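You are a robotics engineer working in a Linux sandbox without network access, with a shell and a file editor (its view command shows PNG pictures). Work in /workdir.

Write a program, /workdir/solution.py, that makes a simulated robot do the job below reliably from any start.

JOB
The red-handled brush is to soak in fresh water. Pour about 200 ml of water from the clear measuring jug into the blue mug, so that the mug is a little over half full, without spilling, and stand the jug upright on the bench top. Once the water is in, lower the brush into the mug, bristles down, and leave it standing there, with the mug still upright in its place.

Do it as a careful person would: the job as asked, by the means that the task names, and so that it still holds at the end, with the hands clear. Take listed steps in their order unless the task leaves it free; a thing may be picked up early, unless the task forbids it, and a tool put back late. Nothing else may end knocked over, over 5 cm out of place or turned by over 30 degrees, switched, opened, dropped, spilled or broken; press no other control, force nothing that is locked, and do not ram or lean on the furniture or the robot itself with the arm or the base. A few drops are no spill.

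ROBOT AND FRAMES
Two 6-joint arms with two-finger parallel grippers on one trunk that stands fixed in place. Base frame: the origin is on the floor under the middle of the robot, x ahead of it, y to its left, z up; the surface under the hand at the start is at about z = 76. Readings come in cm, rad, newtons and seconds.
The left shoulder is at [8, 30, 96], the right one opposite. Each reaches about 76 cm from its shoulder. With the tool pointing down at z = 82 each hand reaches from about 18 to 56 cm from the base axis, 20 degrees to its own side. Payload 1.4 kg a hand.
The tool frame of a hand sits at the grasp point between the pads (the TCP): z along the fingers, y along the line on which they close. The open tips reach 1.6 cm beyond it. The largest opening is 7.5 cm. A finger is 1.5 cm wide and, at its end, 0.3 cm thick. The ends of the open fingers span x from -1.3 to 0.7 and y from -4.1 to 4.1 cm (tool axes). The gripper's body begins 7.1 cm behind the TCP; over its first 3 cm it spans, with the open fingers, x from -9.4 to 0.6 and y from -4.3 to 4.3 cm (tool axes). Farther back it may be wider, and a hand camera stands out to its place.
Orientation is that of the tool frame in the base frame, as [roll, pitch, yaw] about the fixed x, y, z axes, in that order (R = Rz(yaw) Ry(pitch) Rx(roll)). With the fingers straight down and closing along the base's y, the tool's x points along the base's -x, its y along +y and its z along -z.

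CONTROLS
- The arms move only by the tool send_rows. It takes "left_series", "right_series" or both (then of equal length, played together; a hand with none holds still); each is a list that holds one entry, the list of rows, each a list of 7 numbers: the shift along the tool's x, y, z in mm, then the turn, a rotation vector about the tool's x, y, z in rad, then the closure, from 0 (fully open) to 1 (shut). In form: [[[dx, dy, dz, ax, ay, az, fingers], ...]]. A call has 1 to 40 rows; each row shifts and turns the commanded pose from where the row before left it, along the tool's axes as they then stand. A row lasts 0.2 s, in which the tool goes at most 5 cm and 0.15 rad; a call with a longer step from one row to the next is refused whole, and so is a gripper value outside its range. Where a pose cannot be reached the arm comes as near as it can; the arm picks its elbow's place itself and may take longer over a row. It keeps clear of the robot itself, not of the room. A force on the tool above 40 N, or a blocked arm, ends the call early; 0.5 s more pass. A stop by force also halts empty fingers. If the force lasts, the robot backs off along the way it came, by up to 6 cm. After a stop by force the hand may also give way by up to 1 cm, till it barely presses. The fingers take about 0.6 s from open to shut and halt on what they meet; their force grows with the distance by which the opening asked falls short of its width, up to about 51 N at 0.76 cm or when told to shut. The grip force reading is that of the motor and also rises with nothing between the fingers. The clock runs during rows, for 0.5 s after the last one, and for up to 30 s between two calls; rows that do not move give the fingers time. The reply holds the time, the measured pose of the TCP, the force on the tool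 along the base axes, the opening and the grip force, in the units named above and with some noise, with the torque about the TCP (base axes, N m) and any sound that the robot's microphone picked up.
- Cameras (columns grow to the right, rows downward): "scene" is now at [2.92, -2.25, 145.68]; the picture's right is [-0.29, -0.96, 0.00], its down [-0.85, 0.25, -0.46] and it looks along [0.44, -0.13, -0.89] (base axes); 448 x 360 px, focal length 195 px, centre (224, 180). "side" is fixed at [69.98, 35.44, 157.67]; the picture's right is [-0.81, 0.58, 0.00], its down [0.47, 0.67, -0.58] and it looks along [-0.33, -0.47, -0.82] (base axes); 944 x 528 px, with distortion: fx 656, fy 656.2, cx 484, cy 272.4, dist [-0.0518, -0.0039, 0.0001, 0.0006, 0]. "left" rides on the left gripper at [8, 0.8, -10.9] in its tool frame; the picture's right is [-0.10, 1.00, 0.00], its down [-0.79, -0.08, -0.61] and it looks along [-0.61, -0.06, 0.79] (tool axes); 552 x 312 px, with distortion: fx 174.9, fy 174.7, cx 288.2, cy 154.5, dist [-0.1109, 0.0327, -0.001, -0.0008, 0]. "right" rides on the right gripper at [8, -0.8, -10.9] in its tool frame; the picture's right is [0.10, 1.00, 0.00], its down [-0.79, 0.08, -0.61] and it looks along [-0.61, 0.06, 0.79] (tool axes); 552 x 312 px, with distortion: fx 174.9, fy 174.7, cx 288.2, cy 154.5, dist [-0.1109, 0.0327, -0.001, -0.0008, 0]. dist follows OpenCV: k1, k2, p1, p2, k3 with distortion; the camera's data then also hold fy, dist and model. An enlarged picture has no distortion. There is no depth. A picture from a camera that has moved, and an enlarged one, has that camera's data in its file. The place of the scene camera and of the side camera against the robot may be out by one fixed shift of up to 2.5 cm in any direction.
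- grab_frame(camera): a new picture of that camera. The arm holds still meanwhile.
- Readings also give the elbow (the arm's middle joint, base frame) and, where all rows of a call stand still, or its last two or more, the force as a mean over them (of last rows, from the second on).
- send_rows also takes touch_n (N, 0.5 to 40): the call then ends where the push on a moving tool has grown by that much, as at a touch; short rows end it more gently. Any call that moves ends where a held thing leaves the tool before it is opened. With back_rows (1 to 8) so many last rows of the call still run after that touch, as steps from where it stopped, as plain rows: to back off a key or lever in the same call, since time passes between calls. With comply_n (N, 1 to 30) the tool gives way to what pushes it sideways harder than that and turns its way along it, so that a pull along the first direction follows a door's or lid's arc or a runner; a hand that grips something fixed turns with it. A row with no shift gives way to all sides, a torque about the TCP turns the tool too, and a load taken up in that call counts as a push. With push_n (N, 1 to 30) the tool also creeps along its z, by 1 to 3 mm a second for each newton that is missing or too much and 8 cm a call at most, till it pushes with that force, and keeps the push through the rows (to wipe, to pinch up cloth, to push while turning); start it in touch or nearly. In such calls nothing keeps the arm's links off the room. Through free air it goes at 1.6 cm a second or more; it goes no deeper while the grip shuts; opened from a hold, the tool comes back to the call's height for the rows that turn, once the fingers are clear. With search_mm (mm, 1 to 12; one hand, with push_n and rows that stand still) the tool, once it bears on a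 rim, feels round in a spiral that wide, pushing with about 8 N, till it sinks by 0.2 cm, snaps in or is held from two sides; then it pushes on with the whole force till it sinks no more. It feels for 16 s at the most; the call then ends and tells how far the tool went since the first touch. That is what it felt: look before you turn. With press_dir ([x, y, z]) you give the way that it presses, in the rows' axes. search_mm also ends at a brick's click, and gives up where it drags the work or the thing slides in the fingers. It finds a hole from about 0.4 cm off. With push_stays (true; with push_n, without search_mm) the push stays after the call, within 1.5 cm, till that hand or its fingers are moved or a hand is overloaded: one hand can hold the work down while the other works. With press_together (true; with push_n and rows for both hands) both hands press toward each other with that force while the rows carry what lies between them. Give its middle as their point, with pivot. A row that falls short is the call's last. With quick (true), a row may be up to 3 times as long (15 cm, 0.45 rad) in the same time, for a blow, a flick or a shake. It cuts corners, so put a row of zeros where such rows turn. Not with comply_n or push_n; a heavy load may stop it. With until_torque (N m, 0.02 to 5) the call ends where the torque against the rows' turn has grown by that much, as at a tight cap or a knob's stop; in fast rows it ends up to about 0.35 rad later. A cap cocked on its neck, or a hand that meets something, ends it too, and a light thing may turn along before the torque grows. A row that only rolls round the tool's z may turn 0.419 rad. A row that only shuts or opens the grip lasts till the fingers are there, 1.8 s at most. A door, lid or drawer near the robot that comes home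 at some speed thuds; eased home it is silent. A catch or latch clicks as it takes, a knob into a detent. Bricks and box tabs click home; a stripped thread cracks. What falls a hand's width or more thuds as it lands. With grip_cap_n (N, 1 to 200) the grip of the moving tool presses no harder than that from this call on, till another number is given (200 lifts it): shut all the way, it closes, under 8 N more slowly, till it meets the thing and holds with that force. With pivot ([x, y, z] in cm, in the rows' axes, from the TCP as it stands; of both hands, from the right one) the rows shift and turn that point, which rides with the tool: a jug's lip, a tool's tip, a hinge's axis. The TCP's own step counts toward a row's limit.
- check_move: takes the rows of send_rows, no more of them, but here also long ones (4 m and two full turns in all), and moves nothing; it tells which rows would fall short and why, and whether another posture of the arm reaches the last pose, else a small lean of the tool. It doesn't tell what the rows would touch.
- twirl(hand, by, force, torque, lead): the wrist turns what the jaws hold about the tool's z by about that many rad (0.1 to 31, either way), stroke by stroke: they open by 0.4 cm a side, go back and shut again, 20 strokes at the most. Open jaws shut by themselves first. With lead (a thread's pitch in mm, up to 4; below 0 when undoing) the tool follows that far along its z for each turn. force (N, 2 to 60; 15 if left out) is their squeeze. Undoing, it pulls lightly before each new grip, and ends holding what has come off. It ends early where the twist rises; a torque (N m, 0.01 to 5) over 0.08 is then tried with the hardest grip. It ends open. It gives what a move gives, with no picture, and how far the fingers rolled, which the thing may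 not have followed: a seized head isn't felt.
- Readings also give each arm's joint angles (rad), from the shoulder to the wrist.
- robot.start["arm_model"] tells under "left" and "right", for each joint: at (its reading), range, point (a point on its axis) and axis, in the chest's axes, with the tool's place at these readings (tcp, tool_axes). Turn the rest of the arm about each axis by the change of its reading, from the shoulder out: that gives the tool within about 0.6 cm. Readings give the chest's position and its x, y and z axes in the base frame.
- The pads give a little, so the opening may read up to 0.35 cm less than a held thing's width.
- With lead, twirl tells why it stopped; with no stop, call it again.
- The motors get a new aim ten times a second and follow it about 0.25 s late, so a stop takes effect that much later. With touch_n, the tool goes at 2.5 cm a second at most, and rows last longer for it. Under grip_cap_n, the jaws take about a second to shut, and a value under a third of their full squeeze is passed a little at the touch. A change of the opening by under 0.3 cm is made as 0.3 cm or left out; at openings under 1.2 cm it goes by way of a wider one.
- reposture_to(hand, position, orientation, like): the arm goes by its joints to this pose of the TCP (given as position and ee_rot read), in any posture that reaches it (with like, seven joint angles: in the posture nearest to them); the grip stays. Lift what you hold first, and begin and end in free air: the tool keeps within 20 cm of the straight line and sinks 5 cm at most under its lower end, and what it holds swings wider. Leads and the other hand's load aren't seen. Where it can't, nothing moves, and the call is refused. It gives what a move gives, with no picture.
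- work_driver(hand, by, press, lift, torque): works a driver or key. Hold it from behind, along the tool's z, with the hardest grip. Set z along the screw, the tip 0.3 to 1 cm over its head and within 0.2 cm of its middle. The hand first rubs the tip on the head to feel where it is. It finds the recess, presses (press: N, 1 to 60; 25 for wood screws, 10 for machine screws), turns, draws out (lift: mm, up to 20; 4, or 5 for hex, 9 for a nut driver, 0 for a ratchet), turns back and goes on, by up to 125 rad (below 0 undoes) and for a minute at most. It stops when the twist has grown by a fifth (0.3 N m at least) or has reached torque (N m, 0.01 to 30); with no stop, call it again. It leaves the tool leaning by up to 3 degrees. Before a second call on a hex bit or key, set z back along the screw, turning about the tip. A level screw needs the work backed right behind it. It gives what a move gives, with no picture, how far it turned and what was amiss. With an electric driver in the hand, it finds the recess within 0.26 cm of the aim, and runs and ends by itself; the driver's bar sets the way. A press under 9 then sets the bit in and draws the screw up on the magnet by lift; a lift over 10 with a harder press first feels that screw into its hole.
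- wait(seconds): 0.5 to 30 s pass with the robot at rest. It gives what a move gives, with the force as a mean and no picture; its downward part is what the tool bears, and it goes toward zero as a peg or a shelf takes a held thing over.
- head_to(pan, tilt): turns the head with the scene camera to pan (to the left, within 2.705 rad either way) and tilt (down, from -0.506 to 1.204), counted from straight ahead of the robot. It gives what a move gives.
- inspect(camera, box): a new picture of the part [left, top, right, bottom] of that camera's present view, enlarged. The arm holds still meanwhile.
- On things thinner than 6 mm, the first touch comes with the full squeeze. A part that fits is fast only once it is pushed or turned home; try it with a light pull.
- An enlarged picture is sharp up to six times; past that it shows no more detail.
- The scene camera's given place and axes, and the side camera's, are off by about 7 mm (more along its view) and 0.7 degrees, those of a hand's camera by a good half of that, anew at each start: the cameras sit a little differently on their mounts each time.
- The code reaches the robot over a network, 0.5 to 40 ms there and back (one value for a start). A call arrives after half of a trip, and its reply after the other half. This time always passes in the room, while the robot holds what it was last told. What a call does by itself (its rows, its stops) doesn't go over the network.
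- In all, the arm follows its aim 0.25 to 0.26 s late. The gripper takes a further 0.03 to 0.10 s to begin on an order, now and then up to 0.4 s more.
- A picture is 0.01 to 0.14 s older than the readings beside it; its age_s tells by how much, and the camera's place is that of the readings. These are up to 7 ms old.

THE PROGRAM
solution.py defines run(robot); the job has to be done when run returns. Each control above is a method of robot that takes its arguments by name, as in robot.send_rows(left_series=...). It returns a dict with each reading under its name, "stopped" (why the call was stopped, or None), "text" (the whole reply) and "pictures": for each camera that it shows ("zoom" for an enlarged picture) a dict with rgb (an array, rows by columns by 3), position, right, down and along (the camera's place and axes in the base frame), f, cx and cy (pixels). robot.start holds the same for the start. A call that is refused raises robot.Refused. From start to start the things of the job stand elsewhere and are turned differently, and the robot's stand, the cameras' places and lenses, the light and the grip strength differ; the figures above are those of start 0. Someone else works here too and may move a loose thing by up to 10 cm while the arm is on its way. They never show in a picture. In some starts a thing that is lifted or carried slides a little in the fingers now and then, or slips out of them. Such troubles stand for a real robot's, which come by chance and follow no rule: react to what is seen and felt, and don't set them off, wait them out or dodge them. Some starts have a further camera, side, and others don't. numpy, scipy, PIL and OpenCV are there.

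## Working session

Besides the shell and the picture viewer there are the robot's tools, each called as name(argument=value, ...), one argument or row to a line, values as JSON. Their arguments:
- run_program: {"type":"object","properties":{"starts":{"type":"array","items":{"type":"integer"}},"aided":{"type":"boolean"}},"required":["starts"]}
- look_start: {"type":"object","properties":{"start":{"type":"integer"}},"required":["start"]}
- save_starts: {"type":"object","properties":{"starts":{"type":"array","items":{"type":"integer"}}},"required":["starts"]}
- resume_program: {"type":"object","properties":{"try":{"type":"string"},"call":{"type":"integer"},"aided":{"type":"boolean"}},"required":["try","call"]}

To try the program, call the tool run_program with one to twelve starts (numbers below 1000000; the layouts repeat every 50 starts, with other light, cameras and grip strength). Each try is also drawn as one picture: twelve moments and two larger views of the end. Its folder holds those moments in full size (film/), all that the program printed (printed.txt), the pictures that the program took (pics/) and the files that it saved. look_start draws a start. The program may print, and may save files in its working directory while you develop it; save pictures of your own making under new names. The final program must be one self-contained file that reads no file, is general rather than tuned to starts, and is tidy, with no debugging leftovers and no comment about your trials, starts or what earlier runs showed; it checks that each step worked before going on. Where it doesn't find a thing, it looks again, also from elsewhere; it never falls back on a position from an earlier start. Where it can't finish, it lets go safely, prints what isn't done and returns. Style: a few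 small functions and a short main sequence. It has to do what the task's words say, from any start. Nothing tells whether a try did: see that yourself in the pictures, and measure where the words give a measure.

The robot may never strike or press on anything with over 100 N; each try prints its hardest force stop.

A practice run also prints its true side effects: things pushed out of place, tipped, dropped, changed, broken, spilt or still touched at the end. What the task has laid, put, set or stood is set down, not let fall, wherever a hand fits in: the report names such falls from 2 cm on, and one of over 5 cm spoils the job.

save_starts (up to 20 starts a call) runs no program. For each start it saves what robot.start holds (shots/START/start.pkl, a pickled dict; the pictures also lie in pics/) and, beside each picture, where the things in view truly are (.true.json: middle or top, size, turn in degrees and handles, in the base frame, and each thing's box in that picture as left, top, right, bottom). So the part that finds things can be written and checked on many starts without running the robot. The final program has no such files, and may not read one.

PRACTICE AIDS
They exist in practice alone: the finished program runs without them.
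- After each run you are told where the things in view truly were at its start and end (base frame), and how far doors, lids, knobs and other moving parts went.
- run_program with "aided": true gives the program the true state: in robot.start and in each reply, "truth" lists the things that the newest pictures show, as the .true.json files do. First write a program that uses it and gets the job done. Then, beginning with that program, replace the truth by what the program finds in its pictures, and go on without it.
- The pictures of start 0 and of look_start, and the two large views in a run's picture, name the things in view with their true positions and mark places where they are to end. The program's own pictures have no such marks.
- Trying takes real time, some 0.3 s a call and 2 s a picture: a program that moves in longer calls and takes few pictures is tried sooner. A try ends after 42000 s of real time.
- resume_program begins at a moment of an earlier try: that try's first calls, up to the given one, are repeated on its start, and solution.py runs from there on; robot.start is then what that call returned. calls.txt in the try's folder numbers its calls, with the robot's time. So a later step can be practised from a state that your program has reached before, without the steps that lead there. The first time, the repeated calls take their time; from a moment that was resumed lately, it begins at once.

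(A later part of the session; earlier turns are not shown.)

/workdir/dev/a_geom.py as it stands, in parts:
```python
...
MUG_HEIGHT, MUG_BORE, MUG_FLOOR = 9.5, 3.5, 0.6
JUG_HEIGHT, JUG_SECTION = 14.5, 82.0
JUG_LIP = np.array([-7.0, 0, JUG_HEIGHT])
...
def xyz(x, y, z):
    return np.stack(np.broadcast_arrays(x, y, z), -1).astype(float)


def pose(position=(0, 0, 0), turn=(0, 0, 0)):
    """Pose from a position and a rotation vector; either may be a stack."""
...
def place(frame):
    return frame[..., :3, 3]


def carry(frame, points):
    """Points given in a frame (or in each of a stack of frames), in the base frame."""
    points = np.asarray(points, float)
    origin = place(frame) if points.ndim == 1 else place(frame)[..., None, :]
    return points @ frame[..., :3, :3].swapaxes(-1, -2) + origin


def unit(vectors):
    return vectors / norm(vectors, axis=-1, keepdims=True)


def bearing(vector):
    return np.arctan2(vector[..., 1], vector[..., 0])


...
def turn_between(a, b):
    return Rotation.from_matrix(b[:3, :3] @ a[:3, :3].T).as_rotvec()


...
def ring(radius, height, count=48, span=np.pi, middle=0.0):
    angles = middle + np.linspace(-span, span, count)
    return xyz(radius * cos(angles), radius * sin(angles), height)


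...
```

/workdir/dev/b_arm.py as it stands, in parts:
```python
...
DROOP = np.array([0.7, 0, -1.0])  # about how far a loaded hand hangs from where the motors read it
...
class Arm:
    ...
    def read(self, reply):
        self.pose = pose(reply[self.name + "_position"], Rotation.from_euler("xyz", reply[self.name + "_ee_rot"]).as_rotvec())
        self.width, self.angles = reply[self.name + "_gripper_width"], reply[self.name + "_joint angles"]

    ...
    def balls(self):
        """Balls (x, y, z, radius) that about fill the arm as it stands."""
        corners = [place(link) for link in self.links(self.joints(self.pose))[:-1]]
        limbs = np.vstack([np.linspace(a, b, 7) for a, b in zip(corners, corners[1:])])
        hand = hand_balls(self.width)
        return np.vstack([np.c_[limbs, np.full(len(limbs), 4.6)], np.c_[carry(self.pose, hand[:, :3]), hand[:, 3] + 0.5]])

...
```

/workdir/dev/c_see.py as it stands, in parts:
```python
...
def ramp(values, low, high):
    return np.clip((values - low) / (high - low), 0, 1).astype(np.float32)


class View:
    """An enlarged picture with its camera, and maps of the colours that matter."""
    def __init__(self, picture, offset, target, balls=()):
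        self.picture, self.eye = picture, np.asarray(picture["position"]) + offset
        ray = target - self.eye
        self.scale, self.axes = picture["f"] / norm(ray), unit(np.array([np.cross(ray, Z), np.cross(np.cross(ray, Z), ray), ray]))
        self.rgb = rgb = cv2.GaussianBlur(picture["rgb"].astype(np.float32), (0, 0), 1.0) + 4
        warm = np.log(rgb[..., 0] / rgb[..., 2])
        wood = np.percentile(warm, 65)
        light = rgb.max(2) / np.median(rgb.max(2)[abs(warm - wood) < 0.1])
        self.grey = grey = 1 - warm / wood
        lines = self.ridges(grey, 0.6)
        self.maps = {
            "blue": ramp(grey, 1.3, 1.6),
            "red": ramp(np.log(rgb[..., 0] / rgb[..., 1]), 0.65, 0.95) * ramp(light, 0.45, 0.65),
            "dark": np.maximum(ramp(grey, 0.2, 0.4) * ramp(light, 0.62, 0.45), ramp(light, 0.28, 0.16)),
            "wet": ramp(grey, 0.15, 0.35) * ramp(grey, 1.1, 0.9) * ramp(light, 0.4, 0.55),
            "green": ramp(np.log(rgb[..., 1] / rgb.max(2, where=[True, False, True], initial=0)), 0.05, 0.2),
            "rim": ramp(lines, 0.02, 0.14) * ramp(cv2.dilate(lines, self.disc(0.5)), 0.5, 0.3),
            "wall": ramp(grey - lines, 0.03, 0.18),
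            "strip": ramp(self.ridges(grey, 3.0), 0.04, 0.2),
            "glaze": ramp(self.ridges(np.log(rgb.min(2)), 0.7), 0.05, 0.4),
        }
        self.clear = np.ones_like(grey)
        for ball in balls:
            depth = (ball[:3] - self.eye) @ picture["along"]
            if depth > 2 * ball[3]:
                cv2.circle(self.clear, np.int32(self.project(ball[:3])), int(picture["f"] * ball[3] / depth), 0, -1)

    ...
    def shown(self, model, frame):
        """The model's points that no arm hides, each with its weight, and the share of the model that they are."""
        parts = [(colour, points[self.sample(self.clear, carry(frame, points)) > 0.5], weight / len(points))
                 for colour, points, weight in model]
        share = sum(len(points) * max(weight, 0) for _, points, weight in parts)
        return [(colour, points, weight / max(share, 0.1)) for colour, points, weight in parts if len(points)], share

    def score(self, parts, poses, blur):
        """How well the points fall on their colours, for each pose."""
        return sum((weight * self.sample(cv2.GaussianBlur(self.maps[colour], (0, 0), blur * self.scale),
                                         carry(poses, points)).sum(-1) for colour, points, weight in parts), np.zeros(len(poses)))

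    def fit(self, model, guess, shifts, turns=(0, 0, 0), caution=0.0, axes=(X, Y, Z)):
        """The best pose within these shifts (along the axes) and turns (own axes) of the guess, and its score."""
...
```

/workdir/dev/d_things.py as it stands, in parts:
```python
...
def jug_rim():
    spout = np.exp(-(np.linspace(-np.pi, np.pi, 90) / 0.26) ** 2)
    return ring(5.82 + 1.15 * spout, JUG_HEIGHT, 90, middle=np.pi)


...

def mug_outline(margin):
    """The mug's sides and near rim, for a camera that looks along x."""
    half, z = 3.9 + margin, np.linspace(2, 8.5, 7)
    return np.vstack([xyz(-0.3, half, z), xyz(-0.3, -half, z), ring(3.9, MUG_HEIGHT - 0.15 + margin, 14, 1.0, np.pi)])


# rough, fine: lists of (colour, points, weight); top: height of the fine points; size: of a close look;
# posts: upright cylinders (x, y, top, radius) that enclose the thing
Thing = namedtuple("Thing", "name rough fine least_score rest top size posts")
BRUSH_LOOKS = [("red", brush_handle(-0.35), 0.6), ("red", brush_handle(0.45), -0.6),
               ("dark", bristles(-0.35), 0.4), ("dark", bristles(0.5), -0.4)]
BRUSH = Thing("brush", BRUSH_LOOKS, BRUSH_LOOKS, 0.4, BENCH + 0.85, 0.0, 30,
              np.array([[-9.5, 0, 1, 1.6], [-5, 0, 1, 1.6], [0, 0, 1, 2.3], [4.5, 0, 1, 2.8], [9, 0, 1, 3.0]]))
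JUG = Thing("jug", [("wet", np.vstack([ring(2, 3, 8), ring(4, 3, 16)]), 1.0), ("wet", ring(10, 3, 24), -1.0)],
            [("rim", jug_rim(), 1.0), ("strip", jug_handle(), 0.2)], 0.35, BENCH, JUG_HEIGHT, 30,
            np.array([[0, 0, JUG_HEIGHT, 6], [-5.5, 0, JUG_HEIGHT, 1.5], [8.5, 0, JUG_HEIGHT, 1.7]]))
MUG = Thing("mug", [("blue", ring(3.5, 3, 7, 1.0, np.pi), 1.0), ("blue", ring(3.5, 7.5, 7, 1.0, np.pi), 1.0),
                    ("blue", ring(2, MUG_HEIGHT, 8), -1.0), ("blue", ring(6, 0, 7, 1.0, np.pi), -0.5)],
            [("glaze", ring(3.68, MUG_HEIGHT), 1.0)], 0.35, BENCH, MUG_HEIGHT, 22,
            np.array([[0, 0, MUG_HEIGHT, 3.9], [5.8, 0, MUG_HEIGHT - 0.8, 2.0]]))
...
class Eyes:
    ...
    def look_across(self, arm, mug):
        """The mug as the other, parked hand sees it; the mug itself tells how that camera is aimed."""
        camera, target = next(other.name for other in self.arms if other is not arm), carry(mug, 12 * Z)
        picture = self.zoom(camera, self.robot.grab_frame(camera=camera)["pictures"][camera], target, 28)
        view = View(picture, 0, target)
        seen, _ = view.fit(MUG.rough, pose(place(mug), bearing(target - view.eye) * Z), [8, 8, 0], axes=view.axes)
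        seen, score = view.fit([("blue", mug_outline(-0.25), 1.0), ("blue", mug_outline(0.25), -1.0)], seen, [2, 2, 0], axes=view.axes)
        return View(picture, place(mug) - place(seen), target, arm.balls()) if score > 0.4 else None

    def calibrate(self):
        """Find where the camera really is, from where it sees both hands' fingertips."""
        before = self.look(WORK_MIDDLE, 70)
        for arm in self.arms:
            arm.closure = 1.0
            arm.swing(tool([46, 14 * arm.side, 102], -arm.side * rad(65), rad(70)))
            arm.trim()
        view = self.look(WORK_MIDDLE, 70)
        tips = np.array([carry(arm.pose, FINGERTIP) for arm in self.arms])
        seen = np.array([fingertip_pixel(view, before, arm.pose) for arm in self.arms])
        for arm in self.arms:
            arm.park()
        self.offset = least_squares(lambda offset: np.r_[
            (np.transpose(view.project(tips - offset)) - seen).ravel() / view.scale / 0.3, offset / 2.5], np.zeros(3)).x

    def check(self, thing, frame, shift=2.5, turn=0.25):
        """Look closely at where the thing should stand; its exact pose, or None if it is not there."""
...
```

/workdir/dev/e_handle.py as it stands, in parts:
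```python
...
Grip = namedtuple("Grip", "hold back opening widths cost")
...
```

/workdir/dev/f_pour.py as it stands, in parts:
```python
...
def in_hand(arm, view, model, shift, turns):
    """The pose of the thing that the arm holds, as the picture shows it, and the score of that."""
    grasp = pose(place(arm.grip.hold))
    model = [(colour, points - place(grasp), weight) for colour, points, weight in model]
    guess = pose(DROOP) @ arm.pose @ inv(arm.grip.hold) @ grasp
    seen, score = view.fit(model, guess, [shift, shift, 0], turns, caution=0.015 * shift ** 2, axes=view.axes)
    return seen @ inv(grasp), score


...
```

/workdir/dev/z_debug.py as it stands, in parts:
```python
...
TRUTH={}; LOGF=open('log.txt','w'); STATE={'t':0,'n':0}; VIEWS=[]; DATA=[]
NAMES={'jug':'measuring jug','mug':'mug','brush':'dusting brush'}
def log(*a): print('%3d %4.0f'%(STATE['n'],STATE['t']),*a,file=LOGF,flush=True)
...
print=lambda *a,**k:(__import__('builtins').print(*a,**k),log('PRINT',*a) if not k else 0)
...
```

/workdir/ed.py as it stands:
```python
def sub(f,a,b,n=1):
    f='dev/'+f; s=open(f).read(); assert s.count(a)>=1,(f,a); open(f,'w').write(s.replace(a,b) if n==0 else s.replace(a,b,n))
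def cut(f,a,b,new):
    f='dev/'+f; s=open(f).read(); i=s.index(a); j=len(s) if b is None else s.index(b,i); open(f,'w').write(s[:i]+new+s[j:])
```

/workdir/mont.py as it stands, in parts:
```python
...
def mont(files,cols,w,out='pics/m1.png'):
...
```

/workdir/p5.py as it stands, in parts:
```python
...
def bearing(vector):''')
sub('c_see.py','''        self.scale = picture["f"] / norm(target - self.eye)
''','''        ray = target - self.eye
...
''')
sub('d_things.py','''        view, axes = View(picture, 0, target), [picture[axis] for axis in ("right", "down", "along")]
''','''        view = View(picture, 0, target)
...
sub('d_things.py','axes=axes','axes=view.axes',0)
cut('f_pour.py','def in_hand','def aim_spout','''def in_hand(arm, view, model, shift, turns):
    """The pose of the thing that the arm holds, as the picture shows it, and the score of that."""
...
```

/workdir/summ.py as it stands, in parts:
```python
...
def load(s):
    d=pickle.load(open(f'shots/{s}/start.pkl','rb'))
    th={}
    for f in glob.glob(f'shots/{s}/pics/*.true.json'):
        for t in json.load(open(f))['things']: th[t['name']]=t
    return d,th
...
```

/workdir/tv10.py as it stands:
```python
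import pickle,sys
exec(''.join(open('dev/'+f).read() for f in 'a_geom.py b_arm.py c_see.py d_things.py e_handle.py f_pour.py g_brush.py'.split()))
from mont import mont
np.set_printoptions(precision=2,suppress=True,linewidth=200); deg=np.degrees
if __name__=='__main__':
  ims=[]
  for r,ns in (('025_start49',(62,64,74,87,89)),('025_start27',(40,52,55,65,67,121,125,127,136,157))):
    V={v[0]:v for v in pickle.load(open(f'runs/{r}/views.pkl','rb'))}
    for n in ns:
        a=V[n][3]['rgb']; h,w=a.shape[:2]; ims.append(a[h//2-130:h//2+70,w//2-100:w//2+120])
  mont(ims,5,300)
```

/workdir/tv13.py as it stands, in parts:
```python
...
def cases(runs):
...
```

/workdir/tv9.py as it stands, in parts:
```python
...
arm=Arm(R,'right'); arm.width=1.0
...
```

View /workdir/pics/m1.png

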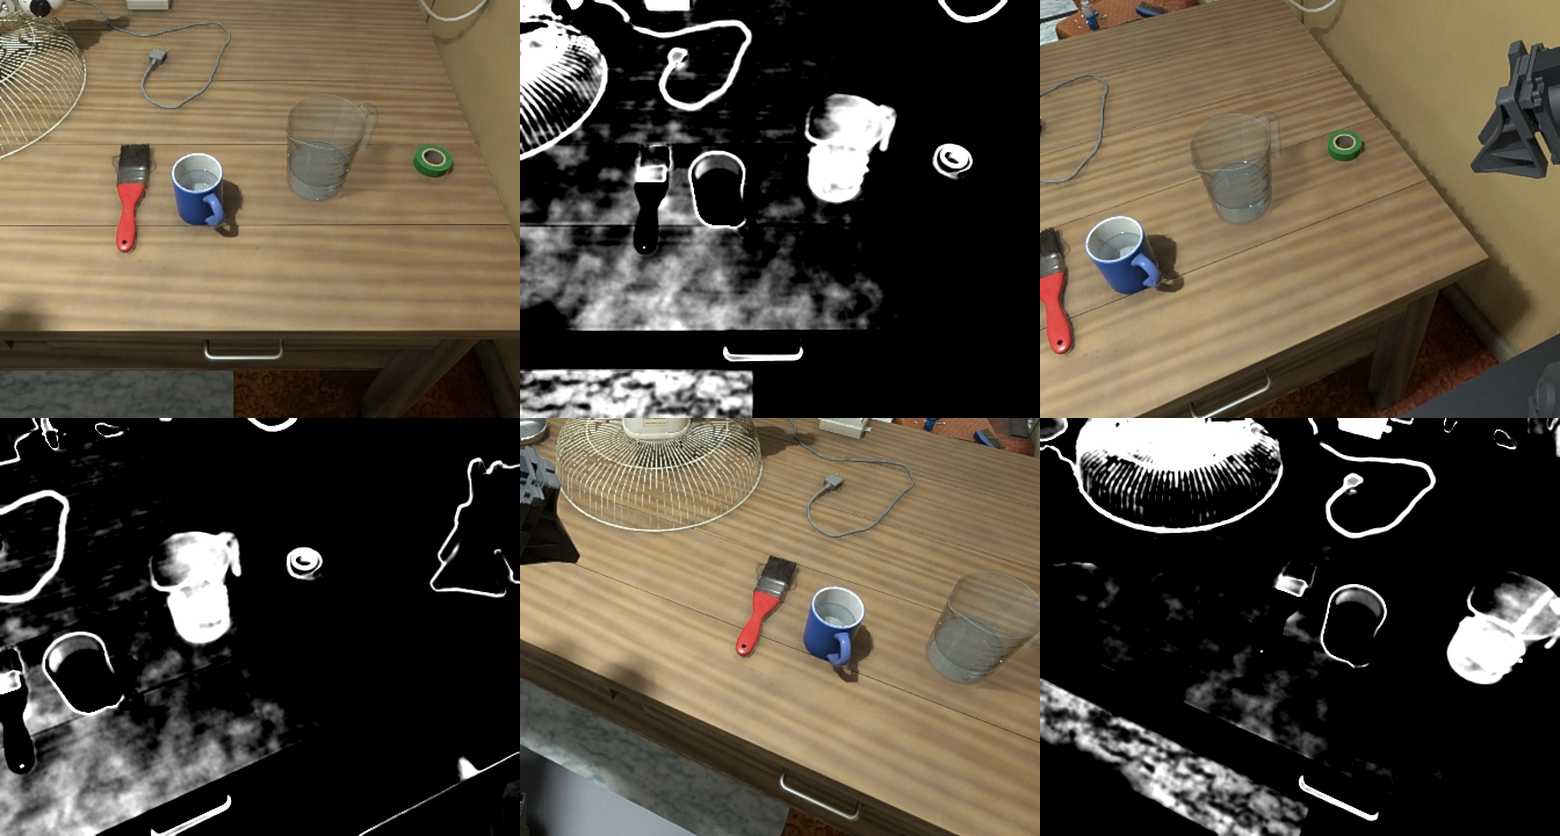

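```bash
cd /workdir; cat > t10.py <<'E'
from tv10 import *
import glob
rim=jug_rim(); out=0.25*(unit(rim*[1,1,0])+Z); model=[("rim", rim, 0.7), ("wall", rim - out, 0.3), ("wall", rim + out, -0.3)]
for r in sorted(glob.glob('runs/029_*')+glob.glob('runs/030_*')):
    for d in pickle.load(open(r+'/data.pkl','rb')):
        if abs(d['hold'][2,3])<3 or 'balls' not in d: continue
        h=View(d['view'],d['offset'],d['target'],d['balls']); g=pose(place(d['hold'])); G=pose(DROOP)@d['pose']@inv(d['hold'])@g; T=d['T']@g; F=d['pose']@inv(d['est'])
        class AR: pose=d['pose']; grip=Grip(d['hold'],0,0,0,0)
        fr,s1=in_hand(AR,h,model, 1.8, [0.14, 0.26, 0.24])
        par=lambda T:np.r_[h.axes@(place(T)-place(G)),deg(turn_between(np.eye(4),inv(G)@T))].round(1)
        _,st=h.fit(model,d['T'],[1,1,0],axes=h.axes)
        print(r[9:],par(T),'%.2f'%st,'| old',par(F@g),'%.2f'%h.score(h.shown(model,F)[0],F[None],.05)[0],'| new',par(fr@g),'%.2f'%s1)
E
python t10.py
```

```text
start0 [-0.4  0.3 -0.8 -0.7 -1.5  2.8] 0.33 | old [-0.4  0.9 -3.  -0.  -2.1  4.7] 0.45 | new [0.  0.4 0.  0.7 1.3 1.6] 0.39
start48 [-0.2  0.4  1.5 -3.6 -4.6  7.9] 0.29 | old [-0.1  0.6 -1.3 -3.1 -4.9  6.2] 0.43 | new [-0.2  0.7 -0.  -2.2 -4.6  7.3] 0.41
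start48 [-0.3  0.5  1.  -1.4 -4.6  7.5] 0.31 | old [-0.3  0.8 -1.5 -2.2 -4.9  7.6] 0.42 | new [-0.   0.5 -0.  -0.4 -4.4  2.7] 0.38
start48 [-0.6  0.6  0.9 -3.  -4.8  7.9] 0.32 | old [-0.6  0.9 -1.5 -1.9 -4.4  8.1] 0.41 | new [-0.2  0.5 -0.   0.2 -4.9  1.5] 0.37
start7 [ 0.   0.3  0.5 -7.9 -1.3  2.7] 0.28 | old [ 0.1  0.7 -1.4 -6.  -2.5  0.4] 0.37 | new [-0.   0.5 -0.  -4.8 -3.2 -2. ] 0.36
start14 [ -0.2  -0.4   1.  -12.1   1.7   2.7] 0.33 | old [ -0.3  -0.1  -1.  -10.6   1.3   3.2] 0.51 | new [-0.2 -0.2  0.  -3.6  2.2  1.1] 0.39
start15 [-0.1  0.3 -0.4 -6.1 -6.7  3.1] 0.39 | old [-0.1  0.6 -2.2 -1.6 -7.7  3.8] 0.55 | new [-0.4  0.8  0.   0.1 -6.2  6.8] 0.50
start15 [-0.1  0.3 -0.4 -1.6 -6.8  4.3] 0.49 | old [-0.   0.5 -1.8 -2.5 -7.2  4.6] 0.55 | new [-0.1  0.6 -0.  -1.1 -5.9  5.3] 0.49
start19 [-0.2  0.8 -0.9  0.4 -4.2  3.1] 0.33 | old [-0.1  1.  -2.7  0.  -4.   5.5] 0.45 | new [ 0.4  0.5  0.   0.8 -1.4 -0.3] 0.38
start22 [-0.   0.2 -0.7 -2.9 -3.4  4.3] 0.41 | old [ 0.2  0.1 -1.4 -2.4 -4.   4.4] 0.44 | new [ 0.2  0.2 -0.  -1.8 -3.2  5.8] 0.42
start31 [-0.5 -0.2 -0.  -2.6 -2.4  1.2] 0.28 | old [-0.5  0.5 -2.7 -3.2 -1.9  2.2] 0.42 | new [-0.1  0.2  0.  -1.8  0.5 -1.1] 0.37
start39 [-0.1  0.4 -0.5 -7.4 -4.4  2.2] 0.29 | old [-0.4  0.3 -1.6 -1.  -5.8  2.6] 0.46 | new [-0.5  0.6  0.   0.3 -6.5  3.2] 0.44
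start42 [-0.5  0.1 -0.6 -1.1 -3.9  7. ] 0.28 | old [-0.5  0.3 -2.2 -1.6 -5.9  2.2] 0.31 | new [-0.6  0.2  0.  -1.  -5.5  2.2] 0.32
start7 [ 0.1  0.5  0.1 -6.8 -0.9  4.2] 0.25 | old [ 0.   0.8 -1.4 -0.5 -1.7  2.9] 0.34 | new [ 0.   0.6  0.   0.3 -1.6  1.1] 0.34
```

```bash
cd /workdir; cat > t11.py <<'E'
from tv10 import *
import glob
def rimm(r,sp,dz=0):
    spout = np.exp(-(np.linspace(-np.pi, np.pi, 90) / 0.26) ** 2)
    return ring(r + sp * spout, JUG_HEIGHT+dz, 90, middle=np.pi)
C=[]
for r in sorted(glob.glob('runs/029_*')+glob.glob('runs/030_*')):
    for d in pickle.load(open(r+'/data.pkl','rb')):
        if abs(d['hold'][2,3])<3 or 'balls' not in d: continue
        C.append((View(d['view'],d['offset'],d['target'],d['balls']),d))
for R in (5.82,5.9,5.98,6.06):
    rim=rimm(R,1.15); out=0.25*(unit(rim*[1,1,0])+Z); res=[]
    for h,d in C[::2]:
        c=pose([0,0,14.5]); p=d['across']; a=View(p,d['eye']-p['position'],carry(d['M'],12*Z))
        res.append([h.fit([(k,q-place(c),w) for k,q,w in m],d['T']@c,[1,1,0],[.05,.05,.05],axes=h.axes)[1] for m in ([("rim", rim, 0.7), ("wall", rim - out, 0.3), ("wall", rim + out, -0.3)],[("rim",rim,1)])]+[a.fit([("rim",rim-place(c),1)],d['T']@c,[1.5,1.5,0],[.05,.05,.05],axes=a.axes)[1]])
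    print(R,np.mean(res,0))
E
python t11.py
```

```text
5.82 [0.37 0.37 0.57]
5.9 [0.39 0.39 0.57]
5.98 [0.42 0.42 0.55]
6.06 [0.43 0.42 0.53]
```

```bash
cd /workdir; cat > t12.py <<'E'
from tv13 import *
ims=[]
for f,p,mug in cases(['runs/030_start%d'%s for s in (22,19,42)]):
    v=View(p,0,carry(mug,12*Z)); ims+=[p['rgb'][:220,150:420],cv2.applyColorMap(np.uint8(np.clip(v.grey/2,0,1)*255),cv2.COLORMAP_JET)[:220,150:420,::-1].copy()]
mont(ims[:4]+ims[6:10]+ims[12:16],4,380)
E
python t12.py
```

```text
(no output)
```

View /workdir/pics/m1.png

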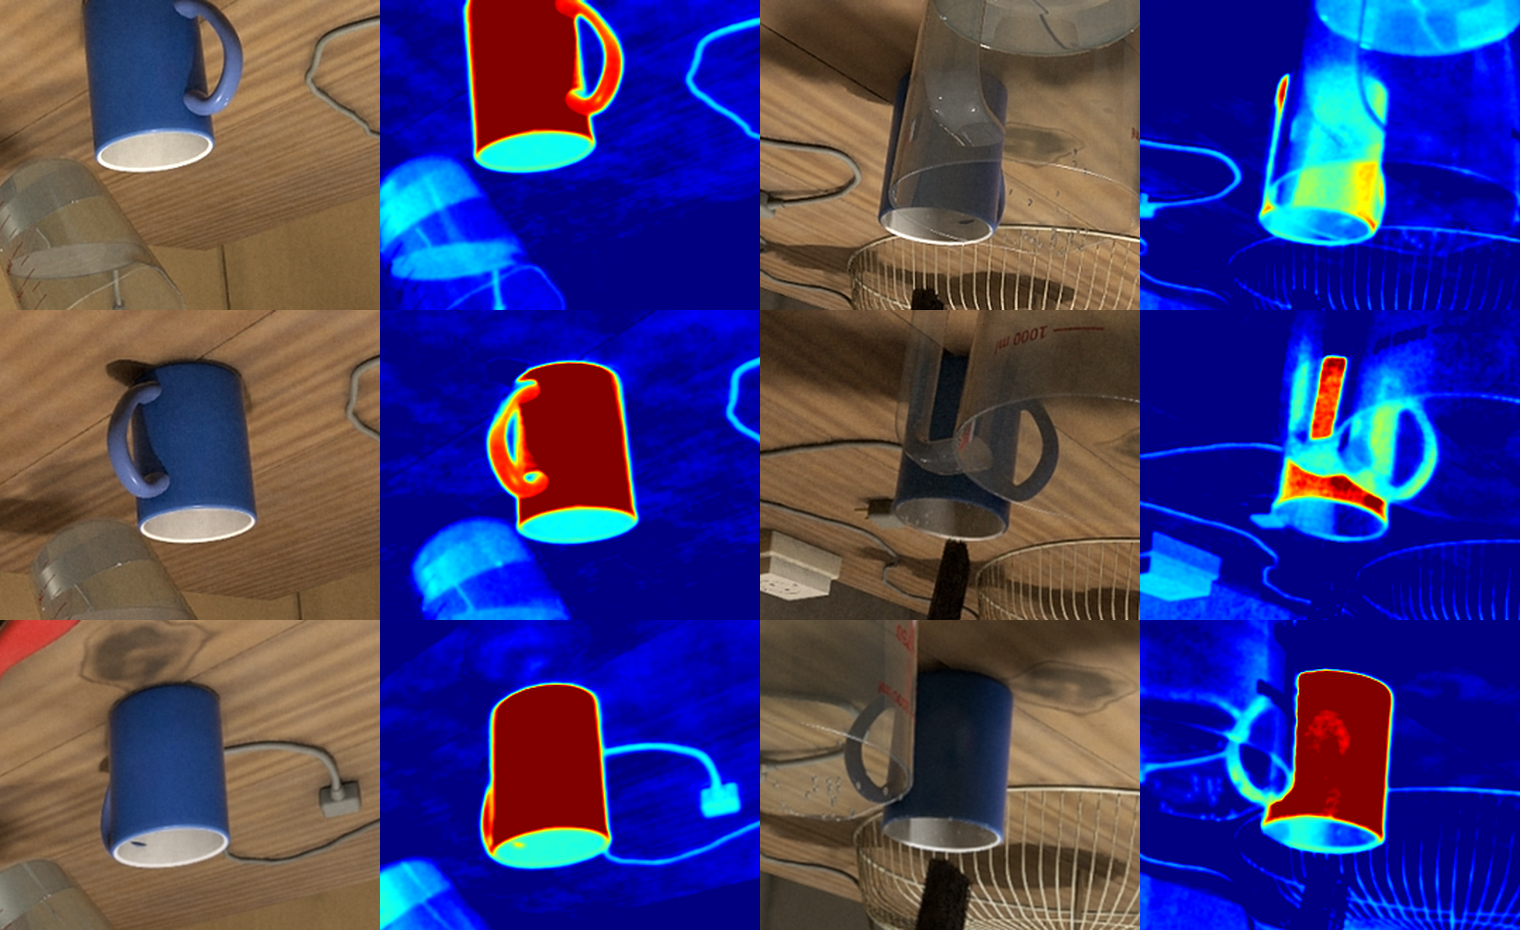

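```bash
cd /workdir; cat > p6.py <<'E'
from ed import *
sub('c_see.py','''            "red": ramp''','''            "cool": ramp(grey, 0.3, 0.7),
            "red": ramp''')
sub('c_see.py','5.82 + 1.15','5.95 + 1.1')
cut('d_things.py','def mug_outline','# rough, fine','''def mug_outline(margin, arc):
    """The mug's sides and the arc of its rim round this bearing, for a camera that looks along x."""
    half, z = 3.9 + margin, np.linspace(4, 9, 7)
    return np.vstack([xyz(-0.3, half, z), xyz(-0.3, -half, z), ring(3.9, MUG_HEIGHT - 0.1 + margin, 14, 1.0, arc)])


''')
sub('d_things.py','''BRUSH_LOOKS = ''','''MUG_SIDE = [(colour, mug_outline(-0.25 * sign, arc), 0.5 * sign) for colour, arc in (("blue", np.pi), ("cool", 0)) for sign in (1, -1)]
BRUSH_LOOKS = ''')
cut('d_things.py','        seen, _ = view.fit(MUG.rough, pose(place(mug), bearing','    def calibrate','''        seen, score = view.fit(MUG_SIDE, pose(place(mug), bearing(target - view.eye) * Z), [7, 7, 0], axes=view.axes)
        return View(picture, place(mug) - place(seen), target, arm.balls()) if score > 0.25 else None

''')
sub('d_things.py','("wet", ring(10, 3, 24), -1.0)','("wet", ring(9, 1, 24, 2.0, np.pi), -1.0)')
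sub('f_pour.py','[shift, shift, 0], turns','[shift, shift, 0.6], turns')
sub('f_pour.py','[0.14, 0.26, 0.24]','[0.22, 0.26, 0.24]')
E
python p6.py; sed -i 's/\[0.14, 0.26, 0.24\]/[0.22,0.26,0.24]/' tv14.py; python tv14.py 029_start48 029_start0 029_start7 $(cd runs; ls -d 030_*) | sort -k2,2 -s; head -c 1500 tv9.py; ls shots | wc -l
```

```text
029_start48 brush 0.54 0.70 0.94  -0.4 [ 0.6  0.2 -0.3] [ 0. -1. -0.]
029_start48 brush 0.50 0.65 0.95   0.1 [ 0.8  0.1 -0.2] [-1.  1.  0.]
029_start0 brush 0.68 0.80 1.00   0.6 [-0.4 -0.1  0.1] [ 0.  1. -0.]
029_start0 brush 0.63 0.79 0.95   0.6 [-0.4 -0.2  0.3] [-0.  2.  0.]
030_start12 brush 0.65 0.77 0.99   2.1 [-0.5  0.1  0.3] [ 0. -1.  2.]
030_start12 brush 0.63 0.76 1.00   2.4 [-0.3  0.4  0.2] [-1. -1.  1.]
030_start14 brush 0.54 0.82 0.99  -2.1 [ 0.1  0.1 -0. ] [ 0. -2.  4.]
030_start14 brush 0.56 0.76 0.97  -2.1 [-0.   0.3 -0. ] [ 0. -3.  3.]
030_start15 brush 0.68 0.68 0.74  -0.3 [-0.4  0.1  0.3] [ 1.  1. -1.]
030_start15 brush 0.70 0.67 0.94  -0.3 [-0.2  0.5 -0. ] [ 1. -0. -2.]
030_start19 brush 0.57 0.40 0.57  -0.1 [-0.8 -0.1 -0.6] [ 0. -2.  2.]
030_start19 brush 0.56 0.41 0.92   0.0 [-0.7 -0.7  0.2] [-0. -1.  3.]
030_start22 brush 0.72 0.07 0.72  -2.1 [-1.9  0.2  1.1] [ 1. -1.  1.]
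030_start22 brush 0.57 0.07 0.57  -1.4 [-1.1  0.2  1. ] [ 0.  2. -1.]
030_start31 brush 0.33 0.70 0.92   2.8 [0.  0.2 0.1] [-0.  2. -1.]
030_start31 brush 0.51 0.70 0.99   2.8 [-0.   0.1 -0.2] [0. 1. 0.]
030_start39 brush 0.59 0.60 0.90  -1.2 [-0.4  0.1  0.2] [ 0. -1. -0.]
030_start39 brush 0.73 0.60 0.87  -1.0 [-0.2  0.3  0.1] [ 0. -1. -0.]
030_start40 brush 0.67 0.58 1.00  -1.3 [-0.5  0.   0.2] [ 0. -1.  1.]
030_start40 brush 0.83 0.59 0.99  -1.2 [-0.1  0.3  0.2] [ 0. -1. -0.]
030_start42 brush 0.61 0.76 0.75   0.5 [-0.1  0.1 -0.1] [-0. -1.  0.]
030_start42 brush 0.66 0.75 0.73   1.0 [ 0.   0.  -0.3] [0. 0. 0.]
030_start7 brush 0.64 0.68 0.84  -1.2 [-0.5  0.1 -0.3] [ 0. -2.  2.]
030_start7 brush 0.65 0.71 0.85  -1.0 [-0.5  0.2 -0.2] [-1. -1.  1.]
029_start48 jug   0.40 0.72 0.78   1.3 [-0.7  0.   0.4] [-2.  1.  2.]
029_start48 jug   0.38 0.72 0.74   0.3 [-1.1  0.   0.3] [-1.  0.  4.]
029_start48 jug   0.37 0.72 0.69  -0.1 [-1.2  0.   0.2] [-3.  0.  7.]
029_start0 jug   0.39 0.81 0.68  -0.4 [-0.1  0.5  0.1] [-2. -3.  2.]
029_start7 jug   0.36 0.83 0.35  -0.1 [-0.6  0.2  0.2] [-3.  2.  5.]
030_start12 jug   0.28 0.75 0.59   0.5 [1.2 0.6 0. ] [-7.  1.  1.]
030_start14 jug   0.50 0.75 0.75   1.5 [-0.2  0.5  0.5] [-2.  0. -3.]
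030_start15 jug   0.50 0.84 0.74   0.8 [1.4 0.8 0.3] [-6. -0. -4.]
030_start15 jug   0.50 0.84 0.77   0.3 [0.6 0.6 0.2] [-0. -1. -2.]
030_start19 jug   0.38 0.69 0.53  -1.2 [-1.4  0.4  0.2] [-0. -3.  3.]
030_start22 jug   0.42 0.78 0.57  -0.4 [-0.5  0.2  0.6] [-1. -0. -1.]
030_start31 jug   0.37 0.55 0.21   0.5 [-0.3  0.2 -0.9] [-1. -3.  3.]
030_start39 jug   0.44 0.79 0.57  -0.4 [1.5 0.7 0.6] [-8.  2. -1.]
030_start40 jug   0.51 0.82 0.78  -0.7 [0.2 0.4 0.7] [-1. -0.  0.]
030_start42 jug   0.32 0.81 0.52  -1.6 [-0.5  0.1  0.2] [-0.  2.  5.]
030_start7 jug   0.35 0.85 0.37   0.3 [0.3 0.2 0.3] [-7.  1.  3.]
from tv7 import *
class R: start=pickle.load(open('shots/0/start.pkl','rb'))
arm=Arm(R,'right'); arm.width=1.0
rim=jug_rim(); out=rim*[1,1,0]; out=out/norm(out,axis=1)[:,None]*.25+.25*Z
MODELS={'rim':[('rim',rim,1.)],'both':[('rim',rim,.7),('wall',rim-out,.3),('wall',rim+out,-.3)],'both2':[('rim',rim,.5),('wall',rim-out,.5),('wall',rim+out,-.5)]}
ims=[]
for r in ('024_start49','024_start0'):
    D=pickle.load(open(f'runs/{r}/data.pkl','rb'))
    for k,d in enumerate(D):
        if k not in (0,1,2,4,7,10): continue
        arm.pose=d['pose']; v=View(d['view'],d['offset'],d['target'],arm.balls()); g=pose(place(d['hold'])); o='%s %d'%(r[4:],k)
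        for n,m in MODELS.items():
            m=[(c,p-place(g),w) for c,p,w in m]; G=d['pose']@inv(d['hold'])@g
            S,s=v.fit(m,G,[1.5]*3,[.12,.2,.17],caution=.05); S=S@inv(g)
            o+=' | %s %.2f %s %s'%(n,s,carry(d['T'],JUG_LIP)-carry(S,JUG_LIP),deg(turn_between(S,d['T'])@S[:3,:3]).round())
        print(o,'share %.2f'%v.shown(m,G)[1])
        if k in(0,2,10):
            a=d['view']['rgb'].copy(); a[v.clear<.5]=a[v.clear<.5]*[.7,1.2,.7]
            for u,w in zip(*v.project(carry(S,jug_rim()[::3]))): cv2.circle(a,(int(u),int(w)),1,(255,0,0),-1)
            ims.append(a)
mont(ims,3,448)
58Traceback (most recent call last):
  File "/workdir/p6.py", line 4, in <module>
    sub('c_see.py','5.82 + 1.15','5.95 + 1.1')
    ~~~^^^^^^^^^^^^^^^^^^^^^^^^^^^^^^^^^^^^^^^
  File "/workdir/ed.py", line 2, in sub
    f='dev/'+f; s=open(f).read(); assert s.count(a)>=1,(f,a); open(f,'w').write(s.replace(a,b) if n==0 else s.replace(a,b,n))
                                         ^^^^^^^^^^^^^
AssertionError: ('dev/c_see.py', '5.82 + 1.15')
```

```bash
cd /workdir; python - <<'E'
s=open('p6.py').read()
s=s.replace("""sub('c_see.py','''            "red": ramp''','''            "cool": ramp(grey, 0.3, 0.7),
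            "red": ramp''')
""","").replace("sub('c_see.py','5.82","sub('d_things.py','5.82")
exec(s)
E
grep -c cool dev/c_see.py; python tv14.py 029_start48 029_start0 029_start7 $(cd runs; ls -d 030_*) | sort -k2,2 -s; grep -l "start.pkl\|load(" tv*.py; cat tv6.py | head -40
```

```text
1
029_start48 brush 0.54 0.77 0.90  -0.1 [ 0.5  0.2 -0.3] [0. 1. 0.]
029_start48 brush 0.51 0.63 0.97   0.2 [ 0.3  0.2 -0.1] [-1.  1. -0.]
029_start0 brush 0.68 0.78 1.00   0.7 [-0.3 -0.1  0.1] [-0.  1. -0.]
029_start0 brush 0.63 0.76 0.93   0.7 [-0.3 -0.1  0.3] [ 0.  2. -0.]
030_start12 brush 0.65 0.73 0.99   2.1 [-0.4  0.2  0.2] [ 1. -1.  1.]
030_start12 brush 0.63 0.77 1.00   2.4 [-0.2  0.5  0. ] [-1. -1.  1.]
030_start14 brush 0.54 0.71 0.98  -2.0 [ 0.3  0.1 -0.1] [ 1. -2.  4.]
030_start14 brush 0.56 0.68 0.96  -2.0 [ 0.1  0.3 -0. ] [ 0. -3.  3.]
030_start15 brush 0.66 0.80 0.84  -0.4 [-0.5  0.1  0.2] [ 0. -0. -2.]
030_start15 brush 0.70 0.80 0.96  -0.3 [-0.2  0.5 -0. ] [ 1. -1. -2.]
030_start19 brush 0.57 0.35 0.94  -0.2 [-1.  -0.1  0.1] [ 1. -2.  2.]
030_start19 brush 0.56 0.33 0.95   0.0 [-1.2 -0.5  0.5] [-0. -1.  3.]
030_start22 brush 0.72 0.46 0.92  -2.1 [-0.7  0.2  0.3] [ 1. -1.  1.]
030_start22 brush 0.56 0.41 0.96  -1.5 [-0.7  0.2  0.3] [ 1.  1. -1.]
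030_start31 brush 0.33 0.53 0.89   2.8 [0.2 0.2 0.2] [-0.  2. -1.]
030_start31 brush 0.51 0.56 0.99   2.8 [ 0.2  0.1 -0.1] [-0.  1.  0.]
030_start39 brush 0.59 0.66 0.92  -1.3 [-0.6  0.1  0.1] [ 0. -1. -0.]
030_start39 brush 0.73 0.68 0.89  -1.0 [-0.4  0.4  0.1] [ 0. -1. -0.]
030_start40 brush 0.67 0.64 1.00  -1.3 [-1.   0.1  0.4] [-0. -1.  1.]
030_start40 brush 0.82 0.64 0.99  -1.2 [-0.5  0.3  0.3] [ 0. -1. -1.]
030_start42 brush 0.60 0.63 0.72   0.4 [-0.2  0.1  0.1] [ 0. -1.  0.]
030_start42 brush 0.66 0.64 0.73   1.0 [-0.1 -0.  -0.1] [ 0.  1. -0.]
030_start7 brush 0.65 0.64 0.81  -1.3 [-0.2 -0.  -0.2] [ 1. -2.  2.]
030_start7 brush 0.65 0.66 0.85  -1.4 [-0.1  0.2 -0.3] [-1. -3.  1.]
029_start48 jug   0.42 0.79 0.76   1.2 [-0.4  0.1  0.3] [-0.  0.  2.]
029_start48 jug   0.41 0.78 0.74   0.2 [-0.7  0.   0.2] [1. 0. 4.]
029_start48 jug   0.41 0.78 0.77   0.7 [-0.3  0.1  0.2] [-1. -0.  3.]
029_start0 jug   0.42 0.60 0.75  -1.0 [0.3 0.3 0.1] [-2.  0.  2.]
029_start7 jug   0.39 0.86 0.38   0.3 [-0.2  0.4  0.2] [-2.  1.  3.]
030_start12 jug   0.34 0.65 0.26   1.4 [ 1.6  0.9 -0. ] [-4.  1. -2.]
030_start14 jug   0.51 0.72 0.70   0.6 [-0.5  0.4  0.4] [-1.  1. -1.]
030_start15 jug   0.54 0.82 0.75   0.2 [1.2 0.7 0.2] [-5.  0. -2.]
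030_start15 jug   0.55 0.82 0.79  -0.2 [0.7 0.5 0.1] [ 1.  0. -0.]
030_start19 jug   0.40 0.77 0.56  -1.4 [-0.8  0.2  0.1] [-1. -0.  2.]
030_start22 jug   0.45 0.69 0.55  -0.8 [-0.5  0.1  0.2] [-0.  0.  0.]
030_start31 jug   0.40 0.58 0.21   0.7 [ 0.2  0.3 -0.7] [-0. -1. -0.]
030_start39 jug   0.46 0.79 0.61  -0.4 [1.6 0.8 0.4] [-6.  1. -0.]
030_start40 jug   0.53 0.76 0.74  -0.8 [0.6 0.5 0.4] [1. 0. 0.]
030_start42 jug   0.33 0.72 0.53  -1.7 [-0.3  0.3  0.2] [1. 2. 5.]
030_start7 jug   0.35 0.88 0.33  -0.3 [0.3 0.3 0.1] [-6.  1.  6.]
tv1.py
tv10.py
tv11.py
tv12.py
tv13.py
tv14.py
tv2.py
tv3.py
tv6.py
tv7.py
tv8.py
tv9.py
exec(''.join(open('dev/'+f).read() for f in 'a_geom.py b_arm.py c_see.py d_things.py'.split()))
import pickle,glob
from mont import mont
ims=[]
for f in sorted(glob.glob('runs/007_start*/data.pkl')+glob.glob('runs/012_start*/data.pkl')):
    d=pickle.load(open(f,'rb')); t=[x for x in d['truth'] if x['name']=='measuring jug'][0] if isinstance(d['truth'],list) else d['truth']['measuring jug']
    y=rad(t['yaw']); J=pose([t['centre'][0]-1.55*cos(y),t['centre'][1]-1.55*sin(y),76],Z*y)
    v=View(d['measuring jug'],np.zeros(3),place(J)); j,s=v.fit(JUG.fine,J,[4,4,0],[0,0,.2])
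    print(f.split('/')[1],'%.2f'%s,'%.2f'%jug_level(v,j),end=' | '); ims.append(d['measuring jug']['rgb'])
mont(ims,5,320)
```

```bash
cd /workdir; cat > tv15.py <<'E'
from tv10 import *
import re,glob
TH={'jug':JUG,'mug':MUG,'brush':BRUSH}; S={}
_f=View.fit
def fit(*a,**k):
    r=_f(*a,**k); S['s']=r[1]; return r
View.fit=fit
class E(Eyes):
    def __init__(s,x): s.x=x
    def look(s,*a): return View(s.x[3],s.x[1],s.x[2][0])
R={}
for r in sorted(sum([glob.glob('runs/%s_*'%k) for k in sys.argv[2:]],[])):
    V={v[0]:v for v in pickle.load(open(r+'/views.pkl','rb'))}; last=None
    for l in open(r+'/log.txt'):
        m=re.match(r'\s*(\d+)\s+\d+ check (\w+) s(\S+) \((\S+) (\S+) \S+ (\S+)\) true-est pt \[(.*?)\]',l)
        if not m or m[2] not in sys.argv[1]: continue
        n=int(m[1]); th=TH[m[2]]; P=pose([float(m[4]),float(m[5]),th.rest],Z*rad(float(m[6]))); pt={'jug':JUG_LIP,'mug':[0,0,9.5],'brush':[11,0,0]}[m[2]]
        if last is not None and norm(place(P)-last)<.5: continue
        last=place(P); true=carry(P,pt)+np.array(m[7].split(),float); x=V[n-1]; v=View(x[3],x[1],x[2][0])
        ro,s0=v.fit(th.rough,pose(x[2][0]),[28,38,0],[0,0,np.pi*(th is BRUSH)])
        F=E(V[n]).check(th,ro,3.5,np.pi if th is JUG else .25)
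        e=None if F is None else true-carry(F,pt); R.setdefault(m[2],[]).append([*(place(ro)-place(P))[:2],s0,S['s'],float(m[3]),*([9,9] if e is None else e[:2])])
        if e is None or norm(e)>1 or norm(place(ro)-place(P))>2.5: print(r,n,m[2],np.array(R[m[2]][-1]))
for k,v in R.items(): v=np.array(v); print(k,len(v),'\n',v.mean(0),'\n',v.min(0),'\n',v.max(0))
E
time python tv15.py jug,brush 026 029 030
```

```text
runs/026_start0 277 brush [3.79 9.11 0.36 0.39 0.72 9.   9.  ]
runs/026_start27 18 jug [ 2.59 -1.46  0.99  0.64  0.64  0.03 -0.43]
runs/026_start48 162 jug [ 2.51 -0.75  1.    0.57  0.57 -0.22  0.33]
runs/029_start48 232 brush [-0.17  0.    0.67  0.81  0.82 -1.24 -0.59]
runs/030_start12 160 brush [-0.63  0.01  0.83  0.84  0.84 -1.52 -0.35]
runs/030_start12 184 jug [-0.4   0.29  1.    0.61  0.5  -0.95  0.34]
runs/030_start14 22 jug [ 2.45 -1.62  0.97  0.62  0.63 -0.27  0.13]
runs/030_start19 22 jug [ 2.16 -1.63  0.98  0.64  0.64  0.21  0.14]
runs/030_start22 193 brush [ -0.09   0.37   0.37   0.42   0.42 -21.36 -23.69]
runs/030_start31 135 brush [ 0.1   0.42  0.56  0.77  0.77  0.41 -1.23]
runs/030_start40 22 jug [ 2.6  -1.99  0.95  0.64  0.63  0.29 -0.02]
jug 95 
 [ 0.95 -0.23  1.    0.62  0.6  -0.11  0.2 ] 
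 [-1.78 -1.99  0.95  0.47  0.45 -0.95 -0.46] 
 [2.6  0.78 1.   0.72 0.73 0.67 0.66]
brush 47 
 [ 0.08  0.2   0.65  0.79  0.76 -0.23 -0.63] 
 [ -0.63  -0.4    0.36   0.39   0.42 -21.36 -23.69] 
 [3.79 9.11 0.83 0.94 0.94 9.   9.  ]
real	0m48.312s
user	0m45.876s
sys	0m2.257s
```

```bash
cd /workdir; f(){ awk -v a=$2 -v b=$3 '$1>=a && $1<=b' runs/$1/log.txt | sed -e 's/true-est pt//' -e 's/share//' -e "s/'dusting brush'/b/" | cut -c1-150; }; f 030_start22 144 228; f 026_start0 270 280; cat > t2.py <<'E'
from tv10 import *
ims=[]
for r,ns in (('030_start22',(151,192,193)),('026_start0',(276,277))):
    V={v[0]:v for v in pickle.load(open(f'runs/{r}/views.pkl','rb'))}
    for n in ns:
        if n not in V: print(n,sorted(V)); continue
        ims.append(V[n][3]['rgb'])
mont(ims,3,500)
E
python t2.py
```

```text
145  164 check brush s0.75 (58.4 16.9 76.8 -179)  [-0.4  0.3 -0.1] rot [ 0.  0. -1.] tilt 0
145  164 shift left x3 a30 +1 [-10.4   5.1   0. ] 72
149  174 confirm brush s0.60  0.48  [-0.4  0.3 -0.1]
152  177 confirm brush s0.00  0.24  [ 1.2 -6.7 -0.1]
154  180 TROUBLE in check_hold the brush does not sit in the fingers as it should s0.00  0.24
154  180 PRINT Step failed: the brush does not sit in the fingers as it should.
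163  192 check mug s0.86 (63.4 3.1 76.0 85)  [ 0.1  0.  -0. ] rot [ 0. -0.  1.] tilt 0
165  192 check jug s0.73 (47.9 -9.4 76.0 -106)  [ 0.6  0.2 -0.1] rot [-0. -0. -2.] tilt 0
167  192 check brush s0.67 (60.3 10.5 76.8 -167)  [-0.3  0.1 -0.1] rot [-0.  0. -1.] tilt 0
167  192 shift left x3 a42 +1 [-16.3  -0.5   0. ] 36
171  202 confirm brush s0.45  0.22  [-0.3  0.1 -0.1]
174  205 confirm brush s0.79  0.27  [-0.3  0.1 -0.1]
176  209 held brush x3 a42 +1 w5.06 err [-0.  -0.1  0. ]  [-0.2  0.2 -0.1] rot [-0.  0. -1.] tilt 0
178  212 held brush x3 a42 +1 w5.06 err [-0.   0.  -0.1]  [-0.2  0.4  0.1] rot [-0. -1. -1.] tilt 0
189  234 check mug s0.86 (63.4 3.0 76.0 85)  [ 0.2  0.  -0. ] rot [ 0. -0.  1.] tilt 0
191  234 check jug s0.72 (47.9 -9.3 76.0 -109)  [ 0.1  0.3 -0.1] rot [ 0. -0.  2.] tilt 0
193  234 check brush s0.42 (50.5 17.8 76.8 45)  [-21.3 -23.7  -0. ] rot [   0.   -0. -174.] tilt 0
197  244 confirm brush s0.00  0.00  [-21.3 -23.7  -0
200  247 confirm brush s0.00  0.00  [-21.3 -23.7  -0
202  250 held brush x-8 a-20 +1 w3.19 err [0.  0.2 0.3]  [-21.4 -24.   -0.6] rot [   0.  -14. -169.] tilt 0
203  252 STOPPED stopped in row 7 (left hand): the held thing left the tool; the commanded pose is now the measured one
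203  252 PRINT Step failed: the left arm stopped short: stopped in row 7 (left hand): the held thing left the tool; the commanded pose is now the meas
212  266 check mug s0.86 (63.4 3.0 76.0 85)  [ 0.2  0.  -0. ] rot [ 0. -0.  1.] tilt 0
214  266 check jug s0.71 (47.9 -9.4 76.0 -106)  [ 0.6  0.2 -0.1] rot [-0. -0. -2.] tilt 0
216  266 check brush s0.69 (44.2 10.2 76.8 -151)  [ 0.1 -0.4 -0.1] rot [0. 0. 1.] tilt 0
220  274 confirm brush s0.57  0.91  [ 0.1 -0.4 -0.1]
223  277 confirm brush s0.51  0.74  [ 0.1 -0.4 -0.1]
225  281 held brush x-4 a0 +1 w2.34 err [ 0.  -0.1 -0.1]  [ 0.1 -0.4  0.1] rot [-0. -0.  2.] tilt 0
227  284 held brush x-4 a0 +1 w2.34 err [-0.2  0.1  0. ]  [ 0.  -0.5  0.1] rot [-0. -1.  2.] tilt 1
272  412 check mug s0.80 (60.0 2.3 76.0 -180)  [-0.1 -0.1 -0. ] rot [ 0. -0. 21.] tilt 0
273  412 in mug False s0.00
275  412 check jug s0.61 (61.2 -18.5 76.0 -66)  [-0.3  0.4 -0.1] rot [-0. -0. -0.] tilt 0
277  412 check brush s0.72 (47.2 18.6 76.8 -113)  [ 0.3 -0.6 -0. ] rot [ 0. -0.  0.] tilt 0
151 [9, 14, 19, 20, 21, 22, 23, 27, 30, 45, 46, 47, 48, 49, 53, 56, 78, 79, 101, 104, 111, 113, 115, 117, 119, 121, 123, 135, 136, 137, 138, 139, 140, 141, 142, 143, 144, 145, 149, 152, 162, 163, 164, 165, 166, 167, 171, 174, 188, 189, 190, 191, 192, 193, 197, 200, 211, 212, 213, 214, 215, 216, 220, 223, 230, 233, 238, 250, 251, 252]
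```

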